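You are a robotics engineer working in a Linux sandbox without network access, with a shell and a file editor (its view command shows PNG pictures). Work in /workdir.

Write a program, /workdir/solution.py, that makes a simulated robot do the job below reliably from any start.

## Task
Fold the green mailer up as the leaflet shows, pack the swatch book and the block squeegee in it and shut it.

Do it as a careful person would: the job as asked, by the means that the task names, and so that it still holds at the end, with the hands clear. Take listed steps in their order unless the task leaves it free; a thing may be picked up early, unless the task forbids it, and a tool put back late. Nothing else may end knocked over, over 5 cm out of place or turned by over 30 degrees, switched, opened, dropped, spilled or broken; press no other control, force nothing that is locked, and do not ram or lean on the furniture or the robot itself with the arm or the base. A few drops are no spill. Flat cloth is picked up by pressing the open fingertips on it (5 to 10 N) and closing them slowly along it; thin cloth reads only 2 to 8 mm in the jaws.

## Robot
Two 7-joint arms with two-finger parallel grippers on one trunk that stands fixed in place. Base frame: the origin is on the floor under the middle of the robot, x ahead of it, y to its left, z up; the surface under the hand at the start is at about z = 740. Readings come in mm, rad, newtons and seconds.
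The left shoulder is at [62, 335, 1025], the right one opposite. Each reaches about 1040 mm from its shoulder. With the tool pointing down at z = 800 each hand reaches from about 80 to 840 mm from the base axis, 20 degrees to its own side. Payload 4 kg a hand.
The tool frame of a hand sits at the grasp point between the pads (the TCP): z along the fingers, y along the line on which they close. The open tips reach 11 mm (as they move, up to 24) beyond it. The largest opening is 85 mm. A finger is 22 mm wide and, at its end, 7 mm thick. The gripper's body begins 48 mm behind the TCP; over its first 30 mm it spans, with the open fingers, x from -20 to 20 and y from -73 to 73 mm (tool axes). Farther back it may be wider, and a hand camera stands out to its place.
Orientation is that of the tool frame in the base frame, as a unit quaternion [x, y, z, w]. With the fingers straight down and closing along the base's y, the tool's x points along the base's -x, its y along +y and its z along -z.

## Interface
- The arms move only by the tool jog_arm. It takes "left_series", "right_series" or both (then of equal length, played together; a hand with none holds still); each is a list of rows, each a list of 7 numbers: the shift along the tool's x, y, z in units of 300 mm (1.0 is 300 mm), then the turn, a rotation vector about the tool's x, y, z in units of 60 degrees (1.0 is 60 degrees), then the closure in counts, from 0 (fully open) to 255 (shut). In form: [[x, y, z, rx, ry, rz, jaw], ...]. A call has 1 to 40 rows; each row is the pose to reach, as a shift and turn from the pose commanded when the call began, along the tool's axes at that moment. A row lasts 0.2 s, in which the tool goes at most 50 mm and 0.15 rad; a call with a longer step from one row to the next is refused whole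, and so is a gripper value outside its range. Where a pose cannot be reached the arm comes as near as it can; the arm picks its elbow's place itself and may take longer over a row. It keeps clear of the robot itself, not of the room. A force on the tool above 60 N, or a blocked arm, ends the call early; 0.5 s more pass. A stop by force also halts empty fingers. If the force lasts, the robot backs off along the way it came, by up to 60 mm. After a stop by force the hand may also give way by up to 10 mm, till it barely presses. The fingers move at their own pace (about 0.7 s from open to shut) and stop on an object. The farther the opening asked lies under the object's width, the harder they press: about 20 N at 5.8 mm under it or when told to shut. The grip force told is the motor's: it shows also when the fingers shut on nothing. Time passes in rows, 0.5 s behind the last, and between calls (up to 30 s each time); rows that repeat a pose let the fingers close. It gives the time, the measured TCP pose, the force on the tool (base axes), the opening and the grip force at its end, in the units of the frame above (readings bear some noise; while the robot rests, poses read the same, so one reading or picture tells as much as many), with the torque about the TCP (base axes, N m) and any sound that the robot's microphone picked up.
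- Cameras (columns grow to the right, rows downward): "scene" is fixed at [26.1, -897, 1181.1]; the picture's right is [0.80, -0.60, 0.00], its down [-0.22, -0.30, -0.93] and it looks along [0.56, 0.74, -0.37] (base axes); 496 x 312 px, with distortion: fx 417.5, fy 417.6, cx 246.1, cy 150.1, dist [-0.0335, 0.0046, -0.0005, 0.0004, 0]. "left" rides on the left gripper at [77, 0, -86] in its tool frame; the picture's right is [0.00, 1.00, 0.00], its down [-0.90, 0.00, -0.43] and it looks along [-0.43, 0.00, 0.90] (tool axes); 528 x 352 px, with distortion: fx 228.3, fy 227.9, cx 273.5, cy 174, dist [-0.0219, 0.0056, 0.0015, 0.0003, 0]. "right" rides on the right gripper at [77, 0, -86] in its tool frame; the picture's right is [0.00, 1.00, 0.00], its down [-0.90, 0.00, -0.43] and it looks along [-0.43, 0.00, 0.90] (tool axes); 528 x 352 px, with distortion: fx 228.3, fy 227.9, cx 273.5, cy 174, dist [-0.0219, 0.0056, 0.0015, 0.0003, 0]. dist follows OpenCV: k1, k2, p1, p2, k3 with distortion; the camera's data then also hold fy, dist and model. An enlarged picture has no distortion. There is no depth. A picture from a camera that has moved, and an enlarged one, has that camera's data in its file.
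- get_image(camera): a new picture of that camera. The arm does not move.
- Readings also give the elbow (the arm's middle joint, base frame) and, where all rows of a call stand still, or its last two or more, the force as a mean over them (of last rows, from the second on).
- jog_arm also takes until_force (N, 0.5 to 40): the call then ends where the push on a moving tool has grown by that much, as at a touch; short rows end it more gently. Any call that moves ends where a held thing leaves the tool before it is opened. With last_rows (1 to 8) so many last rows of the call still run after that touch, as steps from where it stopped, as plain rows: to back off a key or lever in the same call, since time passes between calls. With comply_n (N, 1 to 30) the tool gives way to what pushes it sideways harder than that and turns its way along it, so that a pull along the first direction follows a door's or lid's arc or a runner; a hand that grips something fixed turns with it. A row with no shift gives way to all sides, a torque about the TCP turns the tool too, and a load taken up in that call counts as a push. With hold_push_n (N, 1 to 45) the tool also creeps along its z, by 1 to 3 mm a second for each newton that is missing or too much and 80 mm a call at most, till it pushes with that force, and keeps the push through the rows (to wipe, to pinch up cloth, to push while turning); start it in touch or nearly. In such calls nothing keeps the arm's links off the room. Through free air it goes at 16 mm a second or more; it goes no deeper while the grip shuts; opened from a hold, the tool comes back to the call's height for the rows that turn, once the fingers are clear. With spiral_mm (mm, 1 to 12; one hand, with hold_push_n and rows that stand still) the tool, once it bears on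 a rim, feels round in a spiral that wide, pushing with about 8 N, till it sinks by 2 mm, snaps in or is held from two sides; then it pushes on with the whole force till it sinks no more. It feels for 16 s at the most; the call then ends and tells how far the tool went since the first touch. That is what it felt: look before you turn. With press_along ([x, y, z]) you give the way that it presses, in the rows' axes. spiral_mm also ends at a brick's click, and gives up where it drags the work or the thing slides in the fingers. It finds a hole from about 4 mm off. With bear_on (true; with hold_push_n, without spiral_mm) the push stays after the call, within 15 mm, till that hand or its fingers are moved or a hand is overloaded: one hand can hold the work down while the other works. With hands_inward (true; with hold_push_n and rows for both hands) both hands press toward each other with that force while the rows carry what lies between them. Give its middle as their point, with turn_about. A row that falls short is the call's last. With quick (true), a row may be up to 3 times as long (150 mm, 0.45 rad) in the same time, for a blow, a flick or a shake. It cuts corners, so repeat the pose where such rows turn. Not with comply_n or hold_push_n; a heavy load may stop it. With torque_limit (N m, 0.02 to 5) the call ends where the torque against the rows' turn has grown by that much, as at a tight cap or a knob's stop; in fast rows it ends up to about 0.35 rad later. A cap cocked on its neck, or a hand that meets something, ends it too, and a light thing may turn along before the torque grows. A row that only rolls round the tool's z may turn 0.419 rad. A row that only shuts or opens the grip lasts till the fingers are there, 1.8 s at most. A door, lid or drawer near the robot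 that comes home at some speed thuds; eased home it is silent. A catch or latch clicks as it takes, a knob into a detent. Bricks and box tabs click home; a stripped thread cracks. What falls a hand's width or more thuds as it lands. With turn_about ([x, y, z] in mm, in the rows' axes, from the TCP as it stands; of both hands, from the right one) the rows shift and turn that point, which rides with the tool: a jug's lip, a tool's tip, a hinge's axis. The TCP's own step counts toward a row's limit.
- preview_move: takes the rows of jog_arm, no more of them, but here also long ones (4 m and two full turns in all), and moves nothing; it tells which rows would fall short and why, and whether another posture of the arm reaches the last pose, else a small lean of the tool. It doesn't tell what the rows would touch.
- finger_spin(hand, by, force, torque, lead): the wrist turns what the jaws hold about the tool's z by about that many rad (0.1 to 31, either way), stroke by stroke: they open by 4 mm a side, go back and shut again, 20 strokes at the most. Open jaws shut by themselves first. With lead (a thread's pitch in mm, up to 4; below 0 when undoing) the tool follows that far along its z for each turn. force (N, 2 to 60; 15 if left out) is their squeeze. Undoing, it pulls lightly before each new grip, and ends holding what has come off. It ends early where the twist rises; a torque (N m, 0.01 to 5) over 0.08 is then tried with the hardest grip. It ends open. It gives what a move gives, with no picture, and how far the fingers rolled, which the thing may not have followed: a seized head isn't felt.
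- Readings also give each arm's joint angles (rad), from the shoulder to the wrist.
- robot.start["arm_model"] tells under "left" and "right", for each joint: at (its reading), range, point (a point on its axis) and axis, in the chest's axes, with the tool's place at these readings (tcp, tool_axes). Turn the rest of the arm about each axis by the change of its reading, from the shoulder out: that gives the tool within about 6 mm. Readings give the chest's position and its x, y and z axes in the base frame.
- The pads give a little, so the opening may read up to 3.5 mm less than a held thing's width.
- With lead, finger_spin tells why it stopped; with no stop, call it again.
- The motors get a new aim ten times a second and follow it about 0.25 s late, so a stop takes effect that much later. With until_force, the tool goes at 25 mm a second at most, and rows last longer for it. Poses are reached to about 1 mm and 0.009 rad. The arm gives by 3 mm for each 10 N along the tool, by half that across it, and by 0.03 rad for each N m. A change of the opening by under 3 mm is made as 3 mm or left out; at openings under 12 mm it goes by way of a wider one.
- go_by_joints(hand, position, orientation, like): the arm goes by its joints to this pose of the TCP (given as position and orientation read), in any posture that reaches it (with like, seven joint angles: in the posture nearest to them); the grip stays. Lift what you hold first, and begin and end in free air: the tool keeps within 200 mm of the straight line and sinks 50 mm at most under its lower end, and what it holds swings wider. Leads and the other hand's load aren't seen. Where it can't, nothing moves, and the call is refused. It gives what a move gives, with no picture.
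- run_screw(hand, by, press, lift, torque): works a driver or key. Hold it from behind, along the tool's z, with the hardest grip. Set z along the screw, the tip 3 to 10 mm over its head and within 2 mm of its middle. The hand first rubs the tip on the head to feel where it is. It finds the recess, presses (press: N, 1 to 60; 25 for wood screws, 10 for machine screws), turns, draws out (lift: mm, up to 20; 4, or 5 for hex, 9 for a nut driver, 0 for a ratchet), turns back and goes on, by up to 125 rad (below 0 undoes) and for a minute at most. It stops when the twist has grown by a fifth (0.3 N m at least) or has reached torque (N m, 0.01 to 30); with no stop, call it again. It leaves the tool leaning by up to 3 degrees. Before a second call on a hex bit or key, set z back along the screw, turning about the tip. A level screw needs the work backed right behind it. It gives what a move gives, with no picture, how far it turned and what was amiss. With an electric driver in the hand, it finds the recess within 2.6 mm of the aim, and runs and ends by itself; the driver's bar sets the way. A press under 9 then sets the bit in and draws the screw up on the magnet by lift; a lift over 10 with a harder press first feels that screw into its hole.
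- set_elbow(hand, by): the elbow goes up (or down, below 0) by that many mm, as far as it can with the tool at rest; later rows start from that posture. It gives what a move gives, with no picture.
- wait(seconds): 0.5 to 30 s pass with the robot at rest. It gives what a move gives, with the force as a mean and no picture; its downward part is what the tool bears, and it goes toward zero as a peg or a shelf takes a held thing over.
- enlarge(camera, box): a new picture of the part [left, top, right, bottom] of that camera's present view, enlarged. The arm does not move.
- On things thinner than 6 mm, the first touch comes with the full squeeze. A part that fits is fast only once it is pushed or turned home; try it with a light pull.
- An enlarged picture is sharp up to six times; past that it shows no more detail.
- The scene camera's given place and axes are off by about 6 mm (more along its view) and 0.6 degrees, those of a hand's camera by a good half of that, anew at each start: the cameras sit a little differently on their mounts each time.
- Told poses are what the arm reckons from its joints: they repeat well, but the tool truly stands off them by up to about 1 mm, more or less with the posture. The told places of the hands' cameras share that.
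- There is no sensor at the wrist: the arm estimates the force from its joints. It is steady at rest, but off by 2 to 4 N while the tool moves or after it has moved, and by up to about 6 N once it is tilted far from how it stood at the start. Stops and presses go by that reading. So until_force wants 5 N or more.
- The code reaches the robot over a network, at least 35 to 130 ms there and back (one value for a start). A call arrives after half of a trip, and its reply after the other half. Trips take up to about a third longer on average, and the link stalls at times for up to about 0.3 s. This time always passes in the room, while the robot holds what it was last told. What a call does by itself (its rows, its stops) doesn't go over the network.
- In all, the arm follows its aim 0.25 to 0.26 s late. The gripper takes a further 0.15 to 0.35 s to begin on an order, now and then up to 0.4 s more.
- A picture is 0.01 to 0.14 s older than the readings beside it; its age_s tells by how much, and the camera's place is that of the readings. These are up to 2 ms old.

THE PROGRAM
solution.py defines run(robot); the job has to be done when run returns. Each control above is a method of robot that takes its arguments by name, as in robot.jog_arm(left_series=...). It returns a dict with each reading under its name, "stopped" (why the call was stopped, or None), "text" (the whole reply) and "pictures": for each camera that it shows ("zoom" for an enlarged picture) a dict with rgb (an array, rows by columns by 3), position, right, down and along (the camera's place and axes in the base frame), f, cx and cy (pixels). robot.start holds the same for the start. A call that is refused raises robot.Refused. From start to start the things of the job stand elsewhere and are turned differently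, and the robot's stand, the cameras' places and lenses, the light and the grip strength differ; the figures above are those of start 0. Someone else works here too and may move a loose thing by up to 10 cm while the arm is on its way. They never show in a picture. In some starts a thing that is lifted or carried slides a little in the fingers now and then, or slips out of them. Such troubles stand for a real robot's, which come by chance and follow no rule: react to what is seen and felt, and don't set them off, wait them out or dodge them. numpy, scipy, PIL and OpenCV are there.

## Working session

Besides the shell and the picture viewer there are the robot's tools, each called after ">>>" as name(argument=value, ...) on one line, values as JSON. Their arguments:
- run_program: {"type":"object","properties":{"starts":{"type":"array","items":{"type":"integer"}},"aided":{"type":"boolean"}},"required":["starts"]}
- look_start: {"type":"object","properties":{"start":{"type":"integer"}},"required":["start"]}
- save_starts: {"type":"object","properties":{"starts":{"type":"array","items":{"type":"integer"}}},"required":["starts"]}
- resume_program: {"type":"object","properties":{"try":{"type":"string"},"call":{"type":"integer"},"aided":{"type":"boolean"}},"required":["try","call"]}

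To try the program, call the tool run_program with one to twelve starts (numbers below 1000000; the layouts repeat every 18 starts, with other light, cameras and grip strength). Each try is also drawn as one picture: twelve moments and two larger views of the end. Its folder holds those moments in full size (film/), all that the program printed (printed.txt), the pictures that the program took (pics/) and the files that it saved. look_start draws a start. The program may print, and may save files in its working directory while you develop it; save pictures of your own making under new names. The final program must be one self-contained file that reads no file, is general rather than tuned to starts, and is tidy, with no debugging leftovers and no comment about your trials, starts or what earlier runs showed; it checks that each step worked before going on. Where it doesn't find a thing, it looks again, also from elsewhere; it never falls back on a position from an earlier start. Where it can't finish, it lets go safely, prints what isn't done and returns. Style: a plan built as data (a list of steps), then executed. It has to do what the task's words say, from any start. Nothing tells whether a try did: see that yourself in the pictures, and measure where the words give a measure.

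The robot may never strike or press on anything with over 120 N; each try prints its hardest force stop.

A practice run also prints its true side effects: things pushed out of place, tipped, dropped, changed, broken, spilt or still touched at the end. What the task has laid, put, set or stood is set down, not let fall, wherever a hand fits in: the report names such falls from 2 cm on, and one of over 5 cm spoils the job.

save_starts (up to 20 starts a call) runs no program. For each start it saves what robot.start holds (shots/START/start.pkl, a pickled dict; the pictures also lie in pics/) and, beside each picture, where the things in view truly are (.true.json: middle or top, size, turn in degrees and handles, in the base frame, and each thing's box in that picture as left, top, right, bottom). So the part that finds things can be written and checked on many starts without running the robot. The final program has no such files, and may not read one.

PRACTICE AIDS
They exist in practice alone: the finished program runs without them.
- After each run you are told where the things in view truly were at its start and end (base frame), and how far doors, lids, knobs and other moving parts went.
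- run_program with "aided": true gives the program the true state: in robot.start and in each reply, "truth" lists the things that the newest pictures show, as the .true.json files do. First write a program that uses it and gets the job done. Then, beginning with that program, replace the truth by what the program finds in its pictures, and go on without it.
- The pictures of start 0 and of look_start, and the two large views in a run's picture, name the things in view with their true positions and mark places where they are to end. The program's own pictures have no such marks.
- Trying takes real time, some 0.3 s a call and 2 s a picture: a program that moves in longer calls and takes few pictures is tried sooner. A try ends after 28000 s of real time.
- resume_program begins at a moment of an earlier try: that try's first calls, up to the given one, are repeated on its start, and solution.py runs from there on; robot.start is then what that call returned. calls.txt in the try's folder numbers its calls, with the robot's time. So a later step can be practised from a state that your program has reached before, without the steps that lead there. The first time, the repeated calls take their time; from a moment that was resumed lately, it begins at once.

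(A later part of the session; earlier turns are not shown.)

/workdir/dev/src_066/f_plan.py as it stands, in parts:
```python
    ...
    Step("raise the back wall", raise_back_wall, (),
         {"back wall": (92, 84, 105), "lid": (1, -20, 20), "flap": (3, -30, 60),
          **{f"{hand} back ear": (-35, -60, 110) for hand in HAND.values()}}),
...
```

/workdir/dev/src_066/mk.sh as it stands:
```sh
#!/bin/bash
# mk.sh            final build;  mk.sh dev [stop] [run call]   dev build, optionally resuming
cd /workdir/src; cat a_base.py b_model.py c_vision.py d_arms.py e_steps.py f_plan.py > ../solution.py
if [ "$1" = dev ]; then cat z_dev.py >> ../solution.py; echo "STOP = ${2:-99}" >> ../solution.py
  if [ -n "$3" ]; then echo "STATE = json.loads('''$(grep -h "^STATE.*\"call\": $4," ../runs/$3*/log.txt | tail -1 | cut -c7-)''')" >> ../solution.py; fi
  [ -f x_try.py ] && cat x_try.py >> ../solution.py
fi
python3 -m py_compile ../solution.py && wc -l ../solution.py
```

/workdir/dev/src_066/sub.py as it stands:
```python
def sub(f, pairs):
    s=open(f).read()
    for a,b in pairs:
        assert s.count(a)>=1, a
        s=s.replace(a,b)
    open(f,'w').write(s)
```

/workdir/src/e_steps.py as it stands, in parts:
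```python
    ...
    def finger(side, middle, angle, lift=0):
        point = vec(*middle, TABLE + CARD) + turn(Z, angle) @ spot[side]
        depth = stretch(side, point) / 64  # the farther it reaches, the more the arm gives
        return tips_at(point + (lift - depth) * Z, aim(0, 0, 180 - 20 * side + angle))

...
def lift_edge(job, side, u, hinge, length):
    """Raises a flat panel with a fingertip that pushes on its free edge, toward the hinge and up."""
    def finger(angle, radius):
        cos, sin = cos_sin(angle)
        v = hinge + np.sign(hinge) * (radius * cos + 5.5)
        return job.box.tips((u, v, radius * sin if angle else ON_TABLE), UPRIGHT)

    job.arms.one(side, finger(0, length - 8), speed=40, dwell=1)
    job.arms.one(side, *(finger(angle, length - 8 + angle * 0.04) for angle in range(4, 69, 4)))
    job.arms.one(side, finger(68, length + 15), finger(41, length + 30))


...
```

```bash
cd /workdir/src; cat c_vision.py z_dev.py; ls ../runs | tail -20; cat ../runs/068*203*/steps.txt; cat ../runs/068*start7*/steps.txt
```

```text
# ---------------------------------------------------------------- seeing

MOUNT_SPREAD = vec(4, 4, 4, 0.008, 0.008, 0.008)  # how far a camera may sit off its given place (mm, rad)


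class View:
    """One picture of a hand's camera, with what each pixel's colour speaks for or against."""

    def __init__(self, picture, mount):
        self.mount = mount
        self.position = vec(*picture["position"])
        self.axes = np.array([picture["right"], picture["down"], picture["along"]], float)
        self.focus = vec(picture["f"], picture.get("fy", picture["f"]))
        self.centre = vec(picture["cx"], picture["cy"])
        lens = np.diag([*self.focus, 1.0])
        lens[:2, 2] = self.centre
        rgb = cv2.undistort(np.ascontiguousarray(picture["rgb"]), lens, vec(*picture.get("dist", [0] * 5)))
        rgb = cv2.GaussianBlur(np.float32(rgb), (0, 0), 0.7)
        self.greenness = rgb[..., 1] - rgb[..., 0]
        self.evidence = self.read_colours(rgb)

    @staticmethod
    def read_colours(rgb):
        red, green, blue = np.log(rgb + 10).transpose(2, 0, 1)
        warmth = red - blue
        card = (green - red > 0.13) & (green - blue > 0.05) & (warmth < 0.2) & (rgb[..., 1] - rgb[..., 0] > 7)
        warm = (warmth > 0.35) & (red - green > 0.08) & (green - blue > 0.15)
        wood_warmth, wood_redness, wood_level = (
            np.median(layer[warm]) if warm.any() else np.inf for layer in (warmth, red - green, green))
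        orange = warm * np.clip((red - green - wood_redness - 0.04) / 0.12, -0.5, 1)
        wood = warm & (orange < 1) & (warmth > wood_warmth - 0.22)
        pale = (green > wood_level) & (red - green < 0.13) & (green - blue > -0.15) & ~card & ~wood
        bluish = (blue - green > 0.25) & (blue - red > 0.35)
        card, wood, pale, orange, bluish = (
            cv2.GaussianBlur(np.float32(layer), (0, 0), 1.0) for layer in (card, wood, pale, orange, bluish))
        return {"card": card - wood - 0.5 * pale, "table": card + wood, "pale": pale, "wood": wood,
                "book": pale - wood - card, "beside book": 0.3 * (wood + card) - 2 * pale,
                "block": 0.6 * orange - card - bluish, "blade": 2 * bluish - 0.6,
                "squeegee": 2 * np.maximum(orange, bluish) - 1, "in view": np.ones_like(card)}

    def camera(self):
        """The camera's true place and axes: the given ones, set right by its mount's error."""
        return self.position + self.mount[:3] @ self.axes, cv2.Rodrigues(self.mount[3:])[0] @ self.axes

    def project(self, points):
        position, axes = self.camera()
        seen = (points - position) @ axes.T
        return seen[..., :2] / np.maximum(seen[..., 2:], 1) * self.focus + self.centre

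    def sample(self, kind, points):
        """The evidence of this kind where the points appear; 0 outside the picture."""
        return pick(self.evidence[kind], self.project(points))

    def silhouette(self, frames, names=PANELS):
        """The pixels that a mailer with these panel frames would cover, or some of its panels."""
        mask = np.zeros(self.greenness.shape, np.uint8)
        for name, panel, axes, origin in zip(PANELS, PANELS.values(), *frames):
            if name not in names:
                continue
            face = np.sign((self.camera()[0] - origin) @ axes[:, 2]) * CARD / 2
            pixels = self.project(panel.outline @ axes[:, :2].T + face * axes[:, 2] + origin)
            cv2.fillPoly(mask, [np.int32(np.clip(pixels, -4000, 4000) * 8)], 1, shift=3)
        return mask

    def hull(self, corners):
        """The pixels that a solid with these corners would cover."""
        mask = np.zeros(self.greenness.shape, np.uint8)
        return cv2.fillConvexPoly(mask, cv2.convexHull(np.int32(np.clip(self.project(corners), -4000, 4000))), 1)


def pick(image, pixels):
    """The image's values at rows of pixels, between pixels too."""
    pixels = np.float32(np.clip(np.atleast_3d(pixels.T).T, -9, 9999))
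    return np.vstack([cv2.remap(image, part, None, cv2.INTER_LINEAR)
                      for part in np.array_split(pixels, len(pixels) // 30000 + 1)])


def search(views, looks, around, span, step):
    """The place (x, y, yaw) within a span that the pictures speak for most, and the share that does."""
    def survey(middle, span, step):
        places = middle + grid(*(np.arange(-(s // d), s // d + 1) * d for s, d in zip(span, step)))
        return places, np.hstack([
            [sum(view.sample(kind, placed(points, part)).sum(1) for kind, points in looks.items()) for view in views]
            for part in np.array_split(places, len(places) // 3000 + 1)])

    def refined(place):
        for fineness in (3, 9, 27):
            places, scores = survey(place, vec(*step) * 3.03 / fineness, vec(*step) / fineness)
            winner = scores.sum(0).argmax()
            place = places[winner]
        return place, scores[:, winner]

    rough, scores = survey(vec(*around), span, step)
    totals, candidates = scores.sum(0), []
    for _ in range(6):
        place = rough[totals.argmax()]
        near = np.linalg.norm(rough[:, :2] - place[:2], axis=1) < 50
        totals[near & (abs(wrap(rough[:, 2] - place[2])) < 100)] = -np.inf
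        candidates.append(refined(place))
    place, scores = max(candidates, key=lambda candidate: candidate[1].sum())
    return place, scores.max() / sum(len(points) for points in looks.values())


def match_rim(view, box, reach):
    """Pairs the points of the mailer's outline with the green's edge, up to `reach` pixels away."""
    frames = box.frames()
    axes, origins = (part[RIM_PANEL] for part in frames)
    facing = np.sign(((view.camera()[0] - origins) * axes[:, :, 2]).sum(1))
    points = RIM_POINT + np.outer(facing * CARD / 2, Z)
    pixels, ahead = (view.project(np.einsum("nij,nj->ni", axes, p) + origins) for p in (points, points + RIM_WAY))
    normals = (ahead - pixels) @ [[0, 1], [-1, 0]]
    normals /= np.linalg.norm(normals, axis=1, keepdims=True) + 1e-9
    mask = np.float32(view.silhouette(frames))
    sides = pick(mask, pixels[:, None] + normals[:, None] * vec(-3, 3)[:, None])
    normals *= np.sign(sides[:, :1] - sides[:, 1:])
    offsets = np.arange(-reach - 3, reach + 3.1, 0.5)
    lines = pixels[:, None] + normals[:, None] * offsets[:, None]
    greenness, card = pick(view.greenness, lines), pick(view.evidence["card"], lines)
    fall = (card[:, :-12] > 0.6) * (card[:, 12:] < -0.3) * (greenness[:, 4:-8] - greenness[:, 8:-4])
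    rows, steepest = np.arange(len(fall)), fall.argmax(1)
    window = steepest[:, None] + np.arange(13)
    profile = np.maximum(greenness[rows[:, None], window], 0)
    level = np.maximum(profile[:, :3].mean(1, keepdims=True), 1)
    found = offsets[steepest] + 0.5 * np.minimum(profile / level, 1).sum(1) - 0.25
    good = (abs(sides[:, 0] - sides[:, 1]) > 0.9) & (fall[rows, steepest] > 6)
    return RIM_PANEL[good], points[good], normals[good], ((pixels * normals).sum(1) + found)[good]


def fit_outline(views, box, mounts=()):
    """Fits the mailer's place and folded creases, and the mounts given, to the green's edge."""
    names = list(box.angles)
    start = np.hstack([box.place, [box.angles[name] for name in names], *mounts])
    prior = np.hstack([start[:3 + len(names)], np.zeros(6 * len(mounts))])
    spread = np.hstack([[30, 30, 10], np.full(len(names), 3.0), *[MOUNT_SPREAD] * len(mounts)])

    def unpack(values):
        for mount, part in zip(mounts, values[3 + len(names):].reshape(-1, 6)):
            mount[:] = part
        return Mailer(values[:3], zip(names, values[3:]))

    def misses(values):
        axes, origins = unpack(values).frames()
        return np.hstack([
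            (view.project(np.einsum("nij,nj->ni", axes[panels], points) + origins[panels]) * normals).sum(1) - found
            for view, (panels, points, normals, found) in zip(views, matches)])

    values = start
    for reach in (9, 6, 4, 3, 2, 2):
        matches = [match_rim(view, unpack(values), reach) for view in views]
        for _ in range(2):
            miss = misses(values)
            slopes = np.array([(misses(values + nudge) - miss) * 100 for nudge in np.diag(spread / 100)]).T
            weighted = slopes.T / (1 + (miss * 3 / reach) ** 2)
            values = values - spread * np.linalg.solve(weighted @ slopes + np.eye(len(values)),
                                                       weighted @ miss + (values - prior) / spread)
    miss = misses(values)
    return unpack(values), int((abs(miss) < 1.2).sum())


def coverage(views, box):
    """How much green, less bare table, a mailer like this would cover."""
    frames = box.frames()
    return sum((view.evidence["card"] * view.silhouette(frames)).sum() for view in views)


def scan_creases(views, box, names):
    """Tries each named crease at all angles and keeps the best, or the expected one where all look alike."""
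    expected = box
    for name in list(names) * 2:
        trials = [box.bent({name: angle}) for angle in expected.angle(name) + np.arange(-132, 100, 6)
                  if -50 < angle < 115]
        box = max(trials, key=lambda t: coverage(views, t) - 1.5 * abs(t.angle(name) - expected.angle(name)))
    return box


def misfit(views, box):
    """The share by which the green in and around the mailer's silhouette differs from it, the items' room aside."""
    frames, wrong, area = box.frames(), 0, 1
    room = placed(grid([-70, 70], [-35, 35], [0, 42]), box.place)
    for view in views:
        mask, card = view.silhouette(frames), view.evidence["card"]
        near = cv2.dilate(mask, np.ones((25, 25), np.uint8))
        wrong += view.evidence["wood"][mask > view.hull(room)].sum() + (card > 0.5)[near > mask].sum()
        area += (card > 0.5)[mask > 0].sum()
    return wrong / area


Sighting = namedtuple("Sighting", "place floor pitch roll corners share")


def sight_item(views, item, around, span, floor, pitch=0, roll=0):
    """The likeliest place within a span for an item that is tilted so, its lowest corner on a floor this high."""
    def tilted(points):
        return points @ turn(X, roll) @ turn(Y, pitch)

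    corners = tilted(grid([-0.5, 0.5], [-0.5, 0.5], [0, 1]) * vec(item.length, item.width, ITEM_HEIGHT))
    rise = (floor - corners[:, 2].min()) * Z - corners.mean(0) * vec(1, 1, 0)
    looks = {kind: tilted(points) + rise for kind, points in item.looks.items()}
    place, share = search(views, looks, (*around[:2], 0), (*span, 90 if item is BOOK else 180), (12, 12, 15))
    return Sighting(place, floor, pitch, roll, placed(corners + rise, place), share)


def find_item(views, item, around, span):
    """The place (x, y, yaw) within a span of an item that lies flat on the table, or None."""
    sighting = sight_item(views, item, around, span, 0)
    return sighting.place if sighting.share > item.least else None


def find_at_mailer(views, item, box):
    """The sighting of an item that lies in the mailer or at its own end of it, flat or propped up, or None."""
    def ballot(view):
        """The side wall may hide a part of the item, and in glare the squeegee takes the table's colour."""
        wall = [f"{HAND[item.side]} {name}" for name in ("outer wall", "wall top", "inner wall")]
        glare = (item is SQUEEGEE) * 2 * view.evidence["wood"] * view.silhouette(box.frames())
        return np.maximum(np.minimum(view.evidence[item.colour] + glare, 1), view.silhouette(box.frames(), wall) - 1.0)

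    def covered(sighting):
        total = sum((votes * view.hull(sighting.corners)).sum() for view, votes in zip(views, ballots))
        return total * (0.92 if sighting.pitch or sighting.roll else 1)

    ballots = list(map(ballot, views))
    postures = [(floor, pitch, 0) for floor in {CARD, item.floor} for pitch in range(-72, 73, 12)]
    postures += [(CARD, 0, roll) for roll in (-32, 32)]
    around = box.at((item.side * 120, 0, 0))
    best = max((sight_item(views, item, around, (150, 250), *posture) for posture in postures), key=covered)
    return best if best.share > 0.35 and (abs(box.local(best.place)) < vec(200, 140)).all() else None


def table_limits(views, box, book):
    """The x of the table's front edge, and the points where something pale stands on it behind the mailer."""
    xs, ys = np.arange(120, 1000, 4.0), np.arange(-320, 321, 8.0)
    points = grid(xs, ys, [TABLE]).reshape(len(xs), len(ys), 3)
    table, pale, seen = (np.max([view.sample(kind, points) for view in views], 0) > 0.6
                         for kind in ("table", "pale", "in view"))
    edge = xs[(xs < box.place[0]) & (table.sum(1) < 0.6 * seen.sum(1))].max(initial=xs[0]) + 4
    on_book = (abs((points[..., :2] - book[:2]) @ turn(Z, book[2])[:2, :2]) < vec(85, 45)).all(-1)
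    blocked = np.uint8(pale & ~table & ~on_book & (points[..., 0] > box.place[0]))
    return edge, points[cv2.morphologyEx(blocked, cv2.MORPH_OPEN, np.ones((2, 3), np.uint8)) > 0][:, :2]




# ================= dev only
import json, time, traceback
np.set_printoptions(precision=1, suppress=True, linewidth=220)
class Spy:
    def __init__(s, r): s.r, s.n, s.truth, s.start, s.Refused, s.clock = r, 0, {}, r.start, r.Refused, 0; s.note(r.start); s.peak = 0
    def note(s, rep):
        for t in rep.get('truth', []): s.truth[t['name'].replace('green mailer ', '')] = t
        s.clock = rep.get('clock', s.clock)
    def __getattr__(s, name):
        def call(**k):
            rep = getattr(s.r, name)(**k); s.n += 1; s.note(rep)
            if name in ('jog_arm', 'go_by_joints'):
                s.peak = max([s.peak] + [np.linalg.norm(rep[h + '_wrist_force']) for h in ('left', 'right')])
                fn = [f.name for f in traceback.extract_stack() if f.name not in ('move', 'one', 'both', 'play', 'call')][-1]
                ex = [l[:150] for l in rep['text'].split('\n') if 'heard' in l or 'out of reach' in l]
                if rep['stopped'] or ex: print('   ', s.n, fn, (rep['stopped'] or '')[:75], *ex, file=STEPS, flush=True)
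                LOG.write(f"{s.n} {fn} t={s.clock} " + ' | '.join(f"{h[0]} {np.array(rep[h+'_position'])} F{np.array(rep[h+'_wrist_force'])} w{rep[h+'_gripper_width']} q{np.round(rep[h+'_joint angles'],2).tolist()}" for h in ('left', 'right')) + '\n'); LOG.flush()
            return rep
        return call
LOG = open('log.txt', 'w'); STEPS = open('steps.txt', 'w')
short = lambda n: ''.join(w[0] for w in n.split())
_attempt, _fit, _misfit, _find = attempt, fit_outline, misfit, find_item
last = {}
def fit_outline(*a):
    r = _fit(*a); last['n'] = r[1]; return r
def misfit(*a):
    last['m'] = _misfit(*a); last.setdefault('ms', []).append(round(float(last['m']), 3)); return last['m']
def find_item(views, item, *a):
    p = _find(views, item, *a); t = SPY.truth.get(item.name)
    if t: LOG.write(f"item {item.name} {p} true {t['centre']} {t['yaw']} tilt {t['tilt']}\n")
    return p
def attempt(job, step):
    SPY.peak = 0; last.clear(); amiss = 'x'
    try:
        amiss = _attempt(job, step); return amiss
    finally:
        T, o = SPY.truth, ''
        if job.box is not None:
            t = T.get('green mailer')
            o = f"{job.box.place}" + (f" e{job.box.place - vec(*t['centre'][:2], t['yaw'])}" if t else '') + f" n{last.get('n')} m{last.get('ms', [0])[-3:]} {last.get('b', '')}"
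            for n in PANELS:
                tn = T.get('tuck flap' if n == 'flap' else n.replace('wing', 'lid wing'), {}).get('now')
                a = job.box.angle(n)
                if n in (step.folds or {}) or (tn is not None and abs(tn - a) > 12 and 'wall top' not in n and 'inner' not in n): o += f" {short(n)}={a:.0f}" + (f"/{tn:.0f}" if tn is not None else '')
            LOG.write('STATE ' + json.dumps(dict(step=PLAN.index(step), call=SPY.n + BASE, ok=amiss is None, place=job.box.place.tolist(), angles={k: float(v) for k, v in job.box.angles.items()}, middle=float(job.middle), places={k: list(map(float, v)) for k, v in job.places.items()}, mounts={k: v.tolist() for k, v in job.mounts.items()})) + '\n'); LOG.flush()
        print(f"[{SPY.n + BASE}] {SPY.clock:.0f}s {PLAN.index(step)} {step.action.__name__} F{SPY.peak:.0f} {o}", *([job.mounts[s] * [1, 1, 1, 57.3, 57.3, 57.3] for s in SIDES] if step.action is calibrate else []), '' if amiss is None else f'!! {amiss}', file=STEPS, flush=True)
_fam = find_at_mailer
def find_at_mailer(views, item, b):
    r = _fam(views, item, b); t = SPY.truth.get(item.name)
    print('     seen', *([f"uv{b.local(r.place)} z{r.corners[:,2].mean()-740:.0f} fl{r.floor:.0f} p{r.pitch} r{r.roll} yaw{wrap(r.place[2]-b.place[2],180):.0f} sh{r.share:.2f}"] if r else [None]),
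          *([f"true uv{b.local(vec(*t['centre']))} z{t['centre'][2]-740:.0f} yaw{wrap(t['yaw']-b.place[2],180):.0f} tilt{t['tilt']:.0f}"] if t else []), file=STEPS, flush=True)
    return r
_find_blank = find_blank
def find_blank(job):
    r = _find_blank(job); last.setdefault('b', []).append(np.round([*job.box.at(HUB)[:2], job.box.place[2]]).astype(int).tolist()); return r
BASE, STATE, STOP = 0, None, 99
def run(robot):
    global SPY, BASE
    SPY = Spy(robot); job = Job(SPY); first = 0
    if STATE:
        job.box = Mailer(STATE['place'], STATE['angles']); job.middle = STATE['middle']; BASE = STATE['call']
        job.places = {k: vec(*v) for k, v in STATE['places'].items()}
        for k, v in STATE['mounts'].items(): job.mounts[int(k)][:] = v
        first = STATE['step'] + STATE['ok']
    for number, step in list(enumerate(PLAN))[first:STOP + 1]:
        try: carry_out(job, step)
        except (Fault, robot.Refused) as fault:
            job.let_go(); print(f"Gave up: {fault}. at", step.name); return
    print("DONE")
def snap(job, tag, P=(0, 0, 50), half=150, side=None, only=None):
    if not hasattr(job, 'scene'): job.scene = SPY.get_image(camera='scene')['pictures']['scene']
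    c = job.scene; d = job.box.at(P) - c['position']; z = d @ c['along']
    u = c['cx'] + c['f'] * (d @ c['right']) / z; v = c['cy'] + c['f'] * (d @ c['down']) / z; k = half * c['f'] / z
    SPY.enlarge(camera='scene', box=[int(max(0, u - k)), int(max(0, v - k * .63)), int(min(496, u + k)), int(min(312, v + k * .63))])
    T, M, a = SPY.truth, turn(Z, job.box.place[2]), job.arms
    o = ' '.join(f"{short(n)}={t['now']:.0f}" for n, t in sorted(T.items()) if 'now' in t and abs(t['now']) > .6 and (only is None or short(n) in only.split()))
    m = T.get('green mailer')
    print(SPY.n + BASE, tag, *([f"F{a.reading(side, 'wrist_force') @ M} e{(a.measured(side).position - a.pose[side].position) @ M} w{a.opening(side)}"] if side else []), o, m['centre'][:2], m['yaw'], m['tilt'] or '')
065_start111
066_start200
066_start201
066_start202
066_start203
066_start204
066_start205
066_start206
066_start207
066_start208
066_start209
066_start210
066_start211
067_start201
067_start203
067_start205
068_start203
068_start205
068_start25
068_start7
[2] 23s 0 take_posture F2  
[67] 131s 1 lay_out F17 [574.4 -47.3  -1.2] e[ 6.4  1.7 -0.2] n254 m[0.033, 0.029, 0.029] [[552, -71, -66], [549, -72, -67], [570, -11, -66], [582, -7, -13], [575, -2, -1]] 
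[79] 148s 2 calibrate F3 [568.3 -49.1  -1.3] e[ 0.3 -0.1 -0.3] n1256 m[0.012]  [ 1.1  0.  10.8 -0.5  0.3 -0.6] [ 4.5 -2.1  2.7 -0.3 -0.1 -0.2] 
[93] 176s 3 raise_front_wall F23 [568.3 -48.9  -1.3] e[-0.7  0.1 -0.3] n357 m[0.01]  fw=-1/0 rfe=1/0 lfe=0/0 !! the front wall stands at -1 degrees
[109] 209s 3 raise_front_wall F21 [569.2 -49.8  -1.3] e[ 0.2  0.2 -0.3] n367 m[0.014]  fw=91/90 rfe=-39/-36 lfe=-38/-36 
[138] 275s 4 raise_back_wall F35 [570.1 -51.   -1.8] e[ 0.1 -0.   0.2] n252 m[0.017]  fw=93/80 bw=94/97 l=2/-4 f=3/4 rbe=-44/-42 lbe=-45/-42 
[2] 16s 0 take_posture F1  
[89] 173s 1 lay_out F20 [415.8 -46.   -3.7] e[-3.2 -3.   0.3] n234 m[0.014, 0.014, 0.014] [[504, 47, -171], [504, 47, -171], [442, 13, -173], [428, 5, -130], [411, -3, -84], [423, -1, -38], [419, -1, -4]] 
[101] 191s 2 calibrate F4 [418.3 -42.8  -3.6] e[-0.7  0.2  0.4] n1211 m[0.01]  [ 0.5  1.5 -5.6 -0.3 -0.3  0.2] [-2.7  4.5  4.5 -0.4 -0.   0. ] 
[116] 223s 3 raise_front_wall F28 [418.6 -43.1  -3.5] e[-0.4 -0.1  0.5] n353 m[0.013]  fw=87/86 rfe=-32/-30 lfe=-33/-30 
[143] 283s 4 raise_back_wall F32 [419.3 -44.5  -4. ] e[-0.7 -0.5  0. ] n231 m[0.02]  bw=92/95 l=3/-2 f=-39/3 rbe=-43/-39 lbe=-41/-39 !! the flap stands at -39 degrees
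[158] 318s 4 raise_back_wall F31 [419.4 -44.6  -4.1] e[ 0.4 -0.6 -0.1] n220 m[0.021]  bw=98/98 l=-4/-3 f=-4/3 rbe=-48/-42 lbe=-43/-42 
```

```bash
cd /workdir/runs; grep -E "^(8[0-9]|9[0-9]|10[0-9]) " 068_start203/log.txt | cut -c1-260; ls 068_start203 068_start203/film
```

```text
80 come_down t=152.1 l [592.6 -23.8 767.6] F[-2.4 -0.2  0.1] w85.2 q[-0.18, 1.24, -0.82, 1.43, -0.05, 0.52, 1.52] | r [ 591.5 -179.8  774.8] F[-1.8 -0.8 -0.7] w0.0 q[-0.15, 1.05, -0.84, 1.42, 0.84, 1.04, 2.25]
81 come_down t=153.5 l [592.8 -23.5 757.6] F[-7.5  3.4 21. ] w85.6 q[-0.18, 1.26, -0.82, 1.42, -0.05, 0.51, 1.53] | r [ 591.  -180.5  764.4] F[0.2 0.4 4.3] w0.0 q[-0.15, 1.06, -0.83, 1.43, 0.85, 1.02, 2.24]
82 lift_edge t=154.6 l [592.8 -23.5 757.6] F[-7.4  3.5 20.8] w85.6 q[-0.18, 1.26, -0.82, 1.42, -0.05, 0.51, 1.53] | r [ 592.8 -171.8  764.4] F[-2.4 -9.8  6.5] w0.0 q[-0.12, 1.08, -0.83, 1.41, 0.87, 1.05, 2.22]
83 lift_edge t=158.6 l [592.9 -23.5 757.6] F[-7.2  3.2 20.9] w85.6 q[-0.18, 1.26, -0.82, 1.42, -0.05, 0.51, 1.53] | r [ 592.9 -132.7  816.3] F[-0.9  0.3  1.3] w0.0 q[-0.06, 1.02, -0.87, 1.33, 0.8, 1.15, 2.22]
84 lift_edge t=159.7 l [593.  -23.5 757.6] F[-7.2  3.4 21.1] w85.6 q[-0.18, 1.26, -0.82, 1.42, -0.05, 0.51, 1.53] | r [ 590.7 -179.9  824. ] F[-3.4 -0.9  0.3] w0.0 q[-0.17, 0.98, -0.89, 1.4, 0.79, 1.13, 2.28]
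85 raise_front_wall t=161.8 l [593.  -23.6 757.6] F[-6.3  2.3 20.8] w85.6 q[-0.18, 1.26, -0.82, 1.42, -0.05, 0.51, 1.53] | r [ 591.3 -166.3  770.8] F[-0.6  0.5 -1.8] w0.0 q[-0.63, 1.36, -1.18, 1.54, 0.66, 0.75, 2.7]
86 fold_wall_over t=165.3 l [593.1 -23.6 757.6] F[-5.8  1.9 20.5] w85.6 q[-0.18, 1.26, -0.82, 1.42, -0.05, 0.51, 1.53] | r [593.8 -77.6 789.2] F[-0.1 -0.6  0.6] w0.0 q[-0.46, 1.31, -1.15, 1.52, 0.65, 0.67, 2.56]
87 fold_wall_over t=167.2 l [593.1 -23.6 757.6] F[-5.7  1.9 20.6] w85.6 q[-0.18, 1.26, -0.82, 1.42, -0.05, 0.51, 1.53] | r [594.3 -77.6 782. ] F[ 1.5 -0.2  0.4] w0.0 q[-0.45, 1.32, -1.14, 1.52, 0.65, 0.66, 2.56]
88 fold_wall_over t=170.6 l [593.1 -23.7 757.6] F[-5.6  1.9 20.4] w85.6 q[-0.18, 1.26, -0.82, 1.42, -0.05, 0.51, 1.53] | r [ 591.3 -143.   802.9] F[-0.8  0.6  0.1] w0.0 q[-0.6, 1.31, -1.2, 1.54, 0.63, 0.76, 2.65]
89 raise_front_wall t=171.7 l [593.1 -23.7 757.6] F[-5.7  2.  20.5] w85.6 q[-0.18, 1.26, -0.82, 1.42, -0.05, 0.51, 1.53] | r [ 591.2 -175.6  859.9] F[-0.2 -0.2  0.1] w0.0 q[-0.67, 1.23, -1.28, 1.52, 0.57, 0.89, 2.67]
90 raise_front_wall t=173.0 l [592.7 -22.  877.3] F[-2.  -2.1 -0.7] w85.2 q[-0.18, 1.03, -0.83, 1.42, -0.12, 0.67, 1.43] | r [ 591.2 -175.5  859.3] F[-0.2 -0.5  0.4] w0.0 q[-0.67, 1.23, -1.28, 1.52, 0.57, 0.89, 2.67]
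91 views_from t=176.2 l [571.9 243.  947.4] F[-1.9 -2.5 -1.2] w85.2 q[-0.82, 1.04, -1.02, 1.45, -0.14, 1.08, 1.73] | r [ 572.6 -244.5  946.8] F[-0.1 -1.5  0.7] w85.2 q[-0.85, 1.08, -1.1, 1.45, -0.06, 1.06, 1.66]
94 come_down t=180.4 l [592.5 -23.3 767.1] F[-1.8 -3.   0.8] w85.2 q[-0.17, 1.24, -0.82, 1.42, -0.05, 0.52, 1.52] | r [ 591.2 -180.2  774.9] F[-1.8 -0.6 -1.6] w0.0 q[-0.18, 1.08, -0.91, 1.43, 0.91, 1.09, 2.21]
95 come_down t=181.7 l [592.9 -22.9 757.7] F[-7.2  1.5 19.9] w85.6 q[-0.18, 1.26, -0.82, 1.42, -0.04, 0.51, 1.53] | r [ 591.5 -180.4  764.4] F[-0.8 -1.8  2.9] w0.0 q[-0.18, 1.1, -0.9, 1.43, 0.92, 1.06, 2.2]
96 lift_edge t=182.9 l [593.  -22.9 757.7] F[-7.   1.3 19.5] w85.6 q[-0.18, 1.26, -0.82, 1.42, -0.04, 0.51, 1.53] | r [ 592.5 -172.   764.5] F[ -2.8 -10.4   5.7] w0.0 q[-0.14, 1.1, -0.89, 1.41, 0.92, 1.08, 2.18]
97 lift_edge t=186.8 l [593.1 -22.8 757.7] F[-6.8  1.5 19.6] w85.6 q[-0.18, 1.26, -0.82, 1.42, -0.04, 0.51, 1.53] | r [ 593.1 -137.4  819. ] F[-1.7 -6.6  6.5] w0.0 q[-0.09, 1.04, -0.93, 1.33, 0.85, 1.19, 2.19]
98 lift_edge t=188.0 l [593.2 -22.8 757.7] F[-6.9  1.6 19.9] w85.6 q[-0.18, 1.26, -0.82, 1.42, -0.04, 0.51, 1.53] | r [ 590.5 -180.   824. ] F[-0.8  0.6  1. ] w0.0 q[-0.19, 1.01, -0.94, 1.4, 0.84, 1.16, 2.25]
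99 raise_front_wall t=189.9 l [593.3 -22.9 757.7] F[-6.6  2.2 19.9] w85.6 q[-0.18, 1.26, -0.82, 1.42, -0.04, 0.51, 1.53] | r [ 591.7 -167.1  770.6] F[ 0.7 -4.4 -2.1] w0.0 q[-0.65, 1.4, -1.23, 1.54, 0.73, 0.78, 2.65]
100 fold_wall_over t=193.6 l [593.5 -22.8 757.5] F[-6.1  2.  19.7] w85.6 q[-0.18, 1.26, -0.82, 1.42, -0.04, 0.51, 1.53] | r [594.9 -81.5 795.2] F[ -1.1 -10.6   6.1] w0.0 q[-0.48, 1.33, -1.21, 1.52, 0.72, 0.71, 2.5]
101 fold_wall_over t=195.6 l [593.5 -22.8 757.5] F[-5.9  2.  19.5] w85.6 q[-0.18, 1.26, -0.82, 1.41, -0.04, 0.51, 1.53] | r [595.1 -77.8 790. ] F[-0.1 -6.   9.9] w0.0 q[-0.47, 1.34, -1.2, 1.52, 0.73, 0.7, 2.51]
102 fold_wall_over t=197.3 l [593.6 -22.8 757.5] F[-5.8  1.9 19.5] w85.6 q[-0.18, 1.26, -0.82, 1.41, -0.04, 0.51, 1.53] | r [594.9 -75.2 784.9] F[-1.3 -0.8 10.3] w0.0 q[-0.47, 1.35, -1.2, 1.52, 0.73, 0.68, 2.51]
103 fold_wall_over t=199.1 l [593.6 -22.9 757.5] F[-5.8  1.8 19.4] w85.6 q[-0.18, 1.26, -0.82, 1.41, -0.04, 0.51, 1.53] | r [595.2 -73.3 780.5] F[-1.9 -0.6 10.8] w0.0 q[-0.46, 1.36, -1.2, 1.52, 0.74, 0.67, 2.51]
104 fold_wall_over t=202.8 l [593.7 -22.9 757.5] F[-5.2  1.  19.3] w85.6 q[-0.18, 1.26, -0.82, 1.42, -0.04, 0.51, 1.53] | r [ 592.  -143.2  802.2] F[-1.7 -0.2  0.1] w0.0 q[-0.61, 1.34, -1.25, 1.54, 0.7, 0.79, 2.59]
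105 raise_front_wall t=204.5 l [593.7 -23.  757.5] F[-4.9  0.9 19. ] w85.6 q[-0.18, 1.26, -0.82, 1.42, -0.04, 0.51, 1.53] | r [ 592.4 -175.3  858.9] F[-0.6 -1.4 -1.6] w0.0 q[-0.68, 1.27, -1.33, 1.51, 0.64, 0.92, 2.62]
106 raise_front_wall t=205.8 l [592.3 -22.4 877.8] F[-3.3 -0.5 -1.8] w85.2 q[-0.18, 1.03, -0.83, 1.41, -0.13, 0.67, 1.43] | r [ 591.9 -175.3  858.3] F[-1.6 -0.1 -0.4] w0.0 q[-0.68, 1.27, -1.33, 1.52, 0.64, 0.92, 2.62]
107 views_from t=209.1 l [571.4 243.8 947.2] F[-2.5 -2.8 -1.1] w85.2 q[-0.82, 1.04, -1.02, 1.45, -0.15, 1.08, 1.73] | r [ 573.2 -244.4  946.2] F[ 0.6  0.2 -0.5] w85.2 q[-0.86, 1.11, -1.16, 1.46, 0.0, 1.06, 1.61]
068_start203:
calls.txt
film
film.png
log.txt
pics
printed.txt
solution.py
steps.txt

068_start203/film:
00_0s.png
01_33s.png
02_45s.png
03_61s.png
04_82s.png
05_105s.png
06_119s.png
07_148s.png
08_176s.png
09_209s.png
10_234s.png
11_275s.png
```

```bash
cd /workdir/runs; python3 - <<'E'
import re,glob
for d in sorted(glob.glob('06[2-8]_*')):
    try: L=open(d+'/log.txt').read().split('\n')
    except: continue
    out=[]
    for i,l in enumerate(L):
        if re.match(r'\d+ lift_edge',l) and not re.match(r'\d+ lift_edge',L[i-1]):
            def p(l):
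                m=re.findall(r'([lr]) \[([^\]]*)\] F\[([^\]]*)\]',l)
                return {h:([float(x) for x in a.split()],[float(x) for x in b.split()]) for h,a,b in m}
            a,b=p(l),p(L[i+1])
            h='r' if a['r'][0][1]<-100 else 'l'
            o='l' if h=='r' else 'r'
            out.append(f"{h} x{a[h][0][0]:.0f} Fy{a[h][1][1]:.1f} Fz{a[h][1][2]:.1f} hold{a[o][1][2]:.0f}/{a[o][1][1]:.0f} ->Fy{b[h][1][1]:.1f} Fz{b[h][1][2]:.1f}")
    print(d,' | '.join(out))
E
```

```text
062_start0 r x503 Fy-13.7 Fz8.0 hold30/6 ->Fy-9.3 Fz9.5 | l x485 Fy15.6 Fz9.9 hold24/-4 ->Fy12.1 Fz11.5
062_start13 r x560 Fy-11.2 Fz7.7 hold22/2 ->Fy-7.3 Fz9.8 | l x527 Fy12.3 Fz7.6 hold22/-4 ->Fy9.5 Fz8.5
062_start14 r x575 Fy-12.2 Fz6.7 hold26/4 ->Fy-7.6 Fz6.0 | l x520 Fy11.3 Fz8.7 hold21/-4 ->Fy8.4 Fz6.4
062_start15 r x491 Fy-11.9 Fz9.2 hold23/4 ->Fy-8.2 Fz8.3 | l x494 Fy14.3 Fz6.7 hold21/-6 ->Fy7.4 Fz8.1
062_start16 r x539 Fy-9.9 Fz8.2 hold24/4 ->Fy-9.5 Fz9.0 | l x534 Fy13.8 Fz6.2 hold23/-2 ->Fy7.8 Fz7.7
062_start17 r x520 Fy-14.1 Fz9.4 hold31/7 ->Fy-9.7 Fz9.4 | l x469 Fy9.8 Fz8.4 hold24/-7 ->Fy8.2 Fz6.3
062_start2 r x565 Fy-10.0 Fz7.5 hold22/3 ->Fy-0.1 Fz0.0 | r x566 Fy-7.3 Fz5.8 hold24/2 ->Fy-7.0 Fz2.4 | l x527 Fy14.9 Fz8.7 hold23/-4 ->Fy7.5 Fz9.5
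062_start6 r x615 Fy-11.3 Fz7.1 hold22/2 ->Fy-9.4 Fz7.1 | l x563 Fy11.8 Fz7.8 hold20/-3 ->Fy8.2 Fz6.0
062_start9 r x549 Fy-12.2 Fz9.2 hold24/4 ->Fy-8.1 Fz9.9 | l x537 Fy11.5 Fz8.0 hold26/-6 ->Fy9.2 Fz8.3
063_start9 
064_start7 
065_start100 r x492 Fy-12.9 Fz8.8 hold25/3 ->Fy-8.7 Fz11.1 | l x484 Fy14.2 Fz6.8 hold25/-5 ->Fy7.6 Fz8.0
065_start101 r x492 Fy-14.5 Fz7.8 hold23/3 ->Fy-9.1 Fz8.6 | l x478 Fy16.0 Fz5.6 hold24/-3 ->Fy9.0 Fz7.6
065_start102 r x488 Fy-13.2 Fz9.4 hold26/5 ->Fy-8.3 Fz10.0 | l x471 Fy12.1 Fz8.8 hold24/-6 ->Fy8.2 Fz8.8
065_start103 r x571 Fy-13.1 Fz3.8 hold22/3 ->Fy-8.7 Fz4.9 | l x528 Fy11.1 Fz7.1 hold16/-7 ->Fy6.4 Fz6.4
065_start104 r x573 Fy-10.5 Fz6.0 hold25/7 ->Fy-7.5 Fz8.4 | l x522 Fy12.1 Fz7.0 hold24/-6 ->Fy11.1 Fz7.9
065_start105 r x494 Fy-15.3 Fz9.6 hold24/8 ->Fy-9.1 Fz11.6 | l x504 Fy13.9 Fz2.9 hold23/-4 ->Fy8.3 Fz5.9
065_start106 r x549 Fy-10.9 Fz8.4 hold22/2 ->Fy-7.7 Fz8.6 | l x547 Fy10.6 Fz7.5 hold23/-3 ->Fy8.2 Fz6.9
065_start107 r x522 Fy-10.8 Fz7.7 hold23/4 ->Fy-8.0 Fz7.6 | l x468 Fy12.0 Fz6.9 hold21/-7 ->Fy8.5 Fz8.2
065_start108 r x495 Fy-13.6 Fz6.5 hold26/5 ->Fy-8.3 Fz8.1 | l x475 Fy12.5 Fz8.6 hold24/-5 ->Fy9.3 Fz9.8
065_start109 r x499 Fy-11.8 Fz9.1 hold31/4 ->Fy-8.6 Fz7.5 | l x493 Fy13.2 Fz9.4 hold23/-6 ->Fy10.0 Fz9.8
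065_start110 r x560 Fy-13.2 Fz5.6 hold22/1 ->Fy-11.2 Fz8.1 | l x532 Fy10.6 Fz7.9 hold22/-2 ->Fy6.9 Fz7.0
065_start111 r x599 Fy-9.1 Fz6.0 hold22/4 ->Fy-5.4 Fz4.1 | l x576 Fy13.2 Fz6.2 hold21/-0 ->Fy9.2 Fz7.2
067_start201 r x603 Fy-13.7 Fz6.4 hold22/5 ->Fy-8.7 Fz9.3 | l x579 Fy10.9 Fz7.3 hold21/-2 ->Fy8.3 Fz8.4
067_start203 r x592 Fy-9.9 Fz7.6 hold20/1 ->Fy-9.6 Fz4.3 | l x572 Fy14.4 Fz6.6 hold20/-4 ->Fy9.2 Fz8.7
067_start205 r x442 Fy-11.8 Fz8.3 hold25/6 ->Fy-8.3 Fz8.5 | l x426 Fy16.7 Fz8.5 hold23/-5 ->Fy9.1 Fz8.6
068_start203 r x593 Fy-9.8 Fz6.5 hold21/4 ->Fy0.3 Fz1.3 | r x592 Fy-10.4 Fz5.7 hold20/1 ->Fy-6.6 Fz6.5 | l x576 Fy11.5 Fz6.3 hold18/-5 ->Fy8.1 Fz7.6
068_start205 r x443 Fy-10.0 Fz8.0 hold26/9 ->Fy-9.6 Fz10.2 | l x429 Fy14.9 Fz4.7 hold26/-8 ->Fy9.6 Fz7.9
068_start25 r x451 Fy-10.9 Fz9.6 hold25/4 ->Fy-8.6 Fz11.1 | l x460 Fy12.9 Fz7.9 hold30/-5 ->Fy8.4 Fz8.6
068_start7 r x436 Fy-14.3 Fz8.3 hold27/6 ->Fy-10.9 Fz9.7 | l x436 Fy13.5 Fz4.3 hold27/-8 ->Fy7.6 Fz7.4
```

```bash
cd /workdir/src; python3 - <<'E'
from sub import sub
sub('e_steps.py', [("finger(0, length - 8), speed=40", "finger(0, length - 9.5), speed=40"),
                   ("finger(angle, length - 8 + angle * 0.04)", "finger(angle, length - 9.5 + angle * 0.06)")])
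sub('f_plan.py', [('"flap": (3, -30, 60)', '"flap": (3, -50, 60)')])
E
./mk.sh; grep -n "9.5" ../solution.py | head; tail -30 ../solution.py
```

```text
1363 ../solution.py
93:LID_LENGTH = 109.5
929:    job.arms.one(side, finger(0, length - 9.5), speed=40, dwell=1)
930:    job.arms.one(side, *(finger(angle, length - 9.5 + angle * 0.06) for angle in range(4, 69, 4)))
1038:    return box.tips((side * (89.5 + out), 0, 64 + z), from_side(side, 85), 60, (-11, 0))
    except (Fault, job.robot.Refused) as fault:
        amiss = str(fault)
        job.let_go()
    if step.folds is not None:
        job.look({name: expected for name, (expected, _, _) in step.folds.items()})
        for name, (_, least, most) in step.folds.items():
            if not least <= job.box.angle(name) <= most:
                amiss = amiss or f"the {name} stands at {job.box.angle(name):.0f} degrees"
    return amiss or (step.check(job, *step.arguments) if step.check else None)


def carry_out(job, step):
    for _ in range(step.attempts):
        amiss = attempt(job, step)
        if amiss is None:
            return
        print(f"{step.name}: {amiss}")
    raise Fault(f"it failed {step.attempts} times")


def run(robot):
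    job = Job(robot)
    for number, step in enumerate(PLAN):
        try:
            carry_out(job, step)
        except (Fault, robot.Refused) as fault:
            job.let_go()
            print(f"Gave up: {fault}. Not done:", "; ".join(rest.name for rest in PLAN[number:]))
            return
    print("The mailer is folded, packed and shut.")
```

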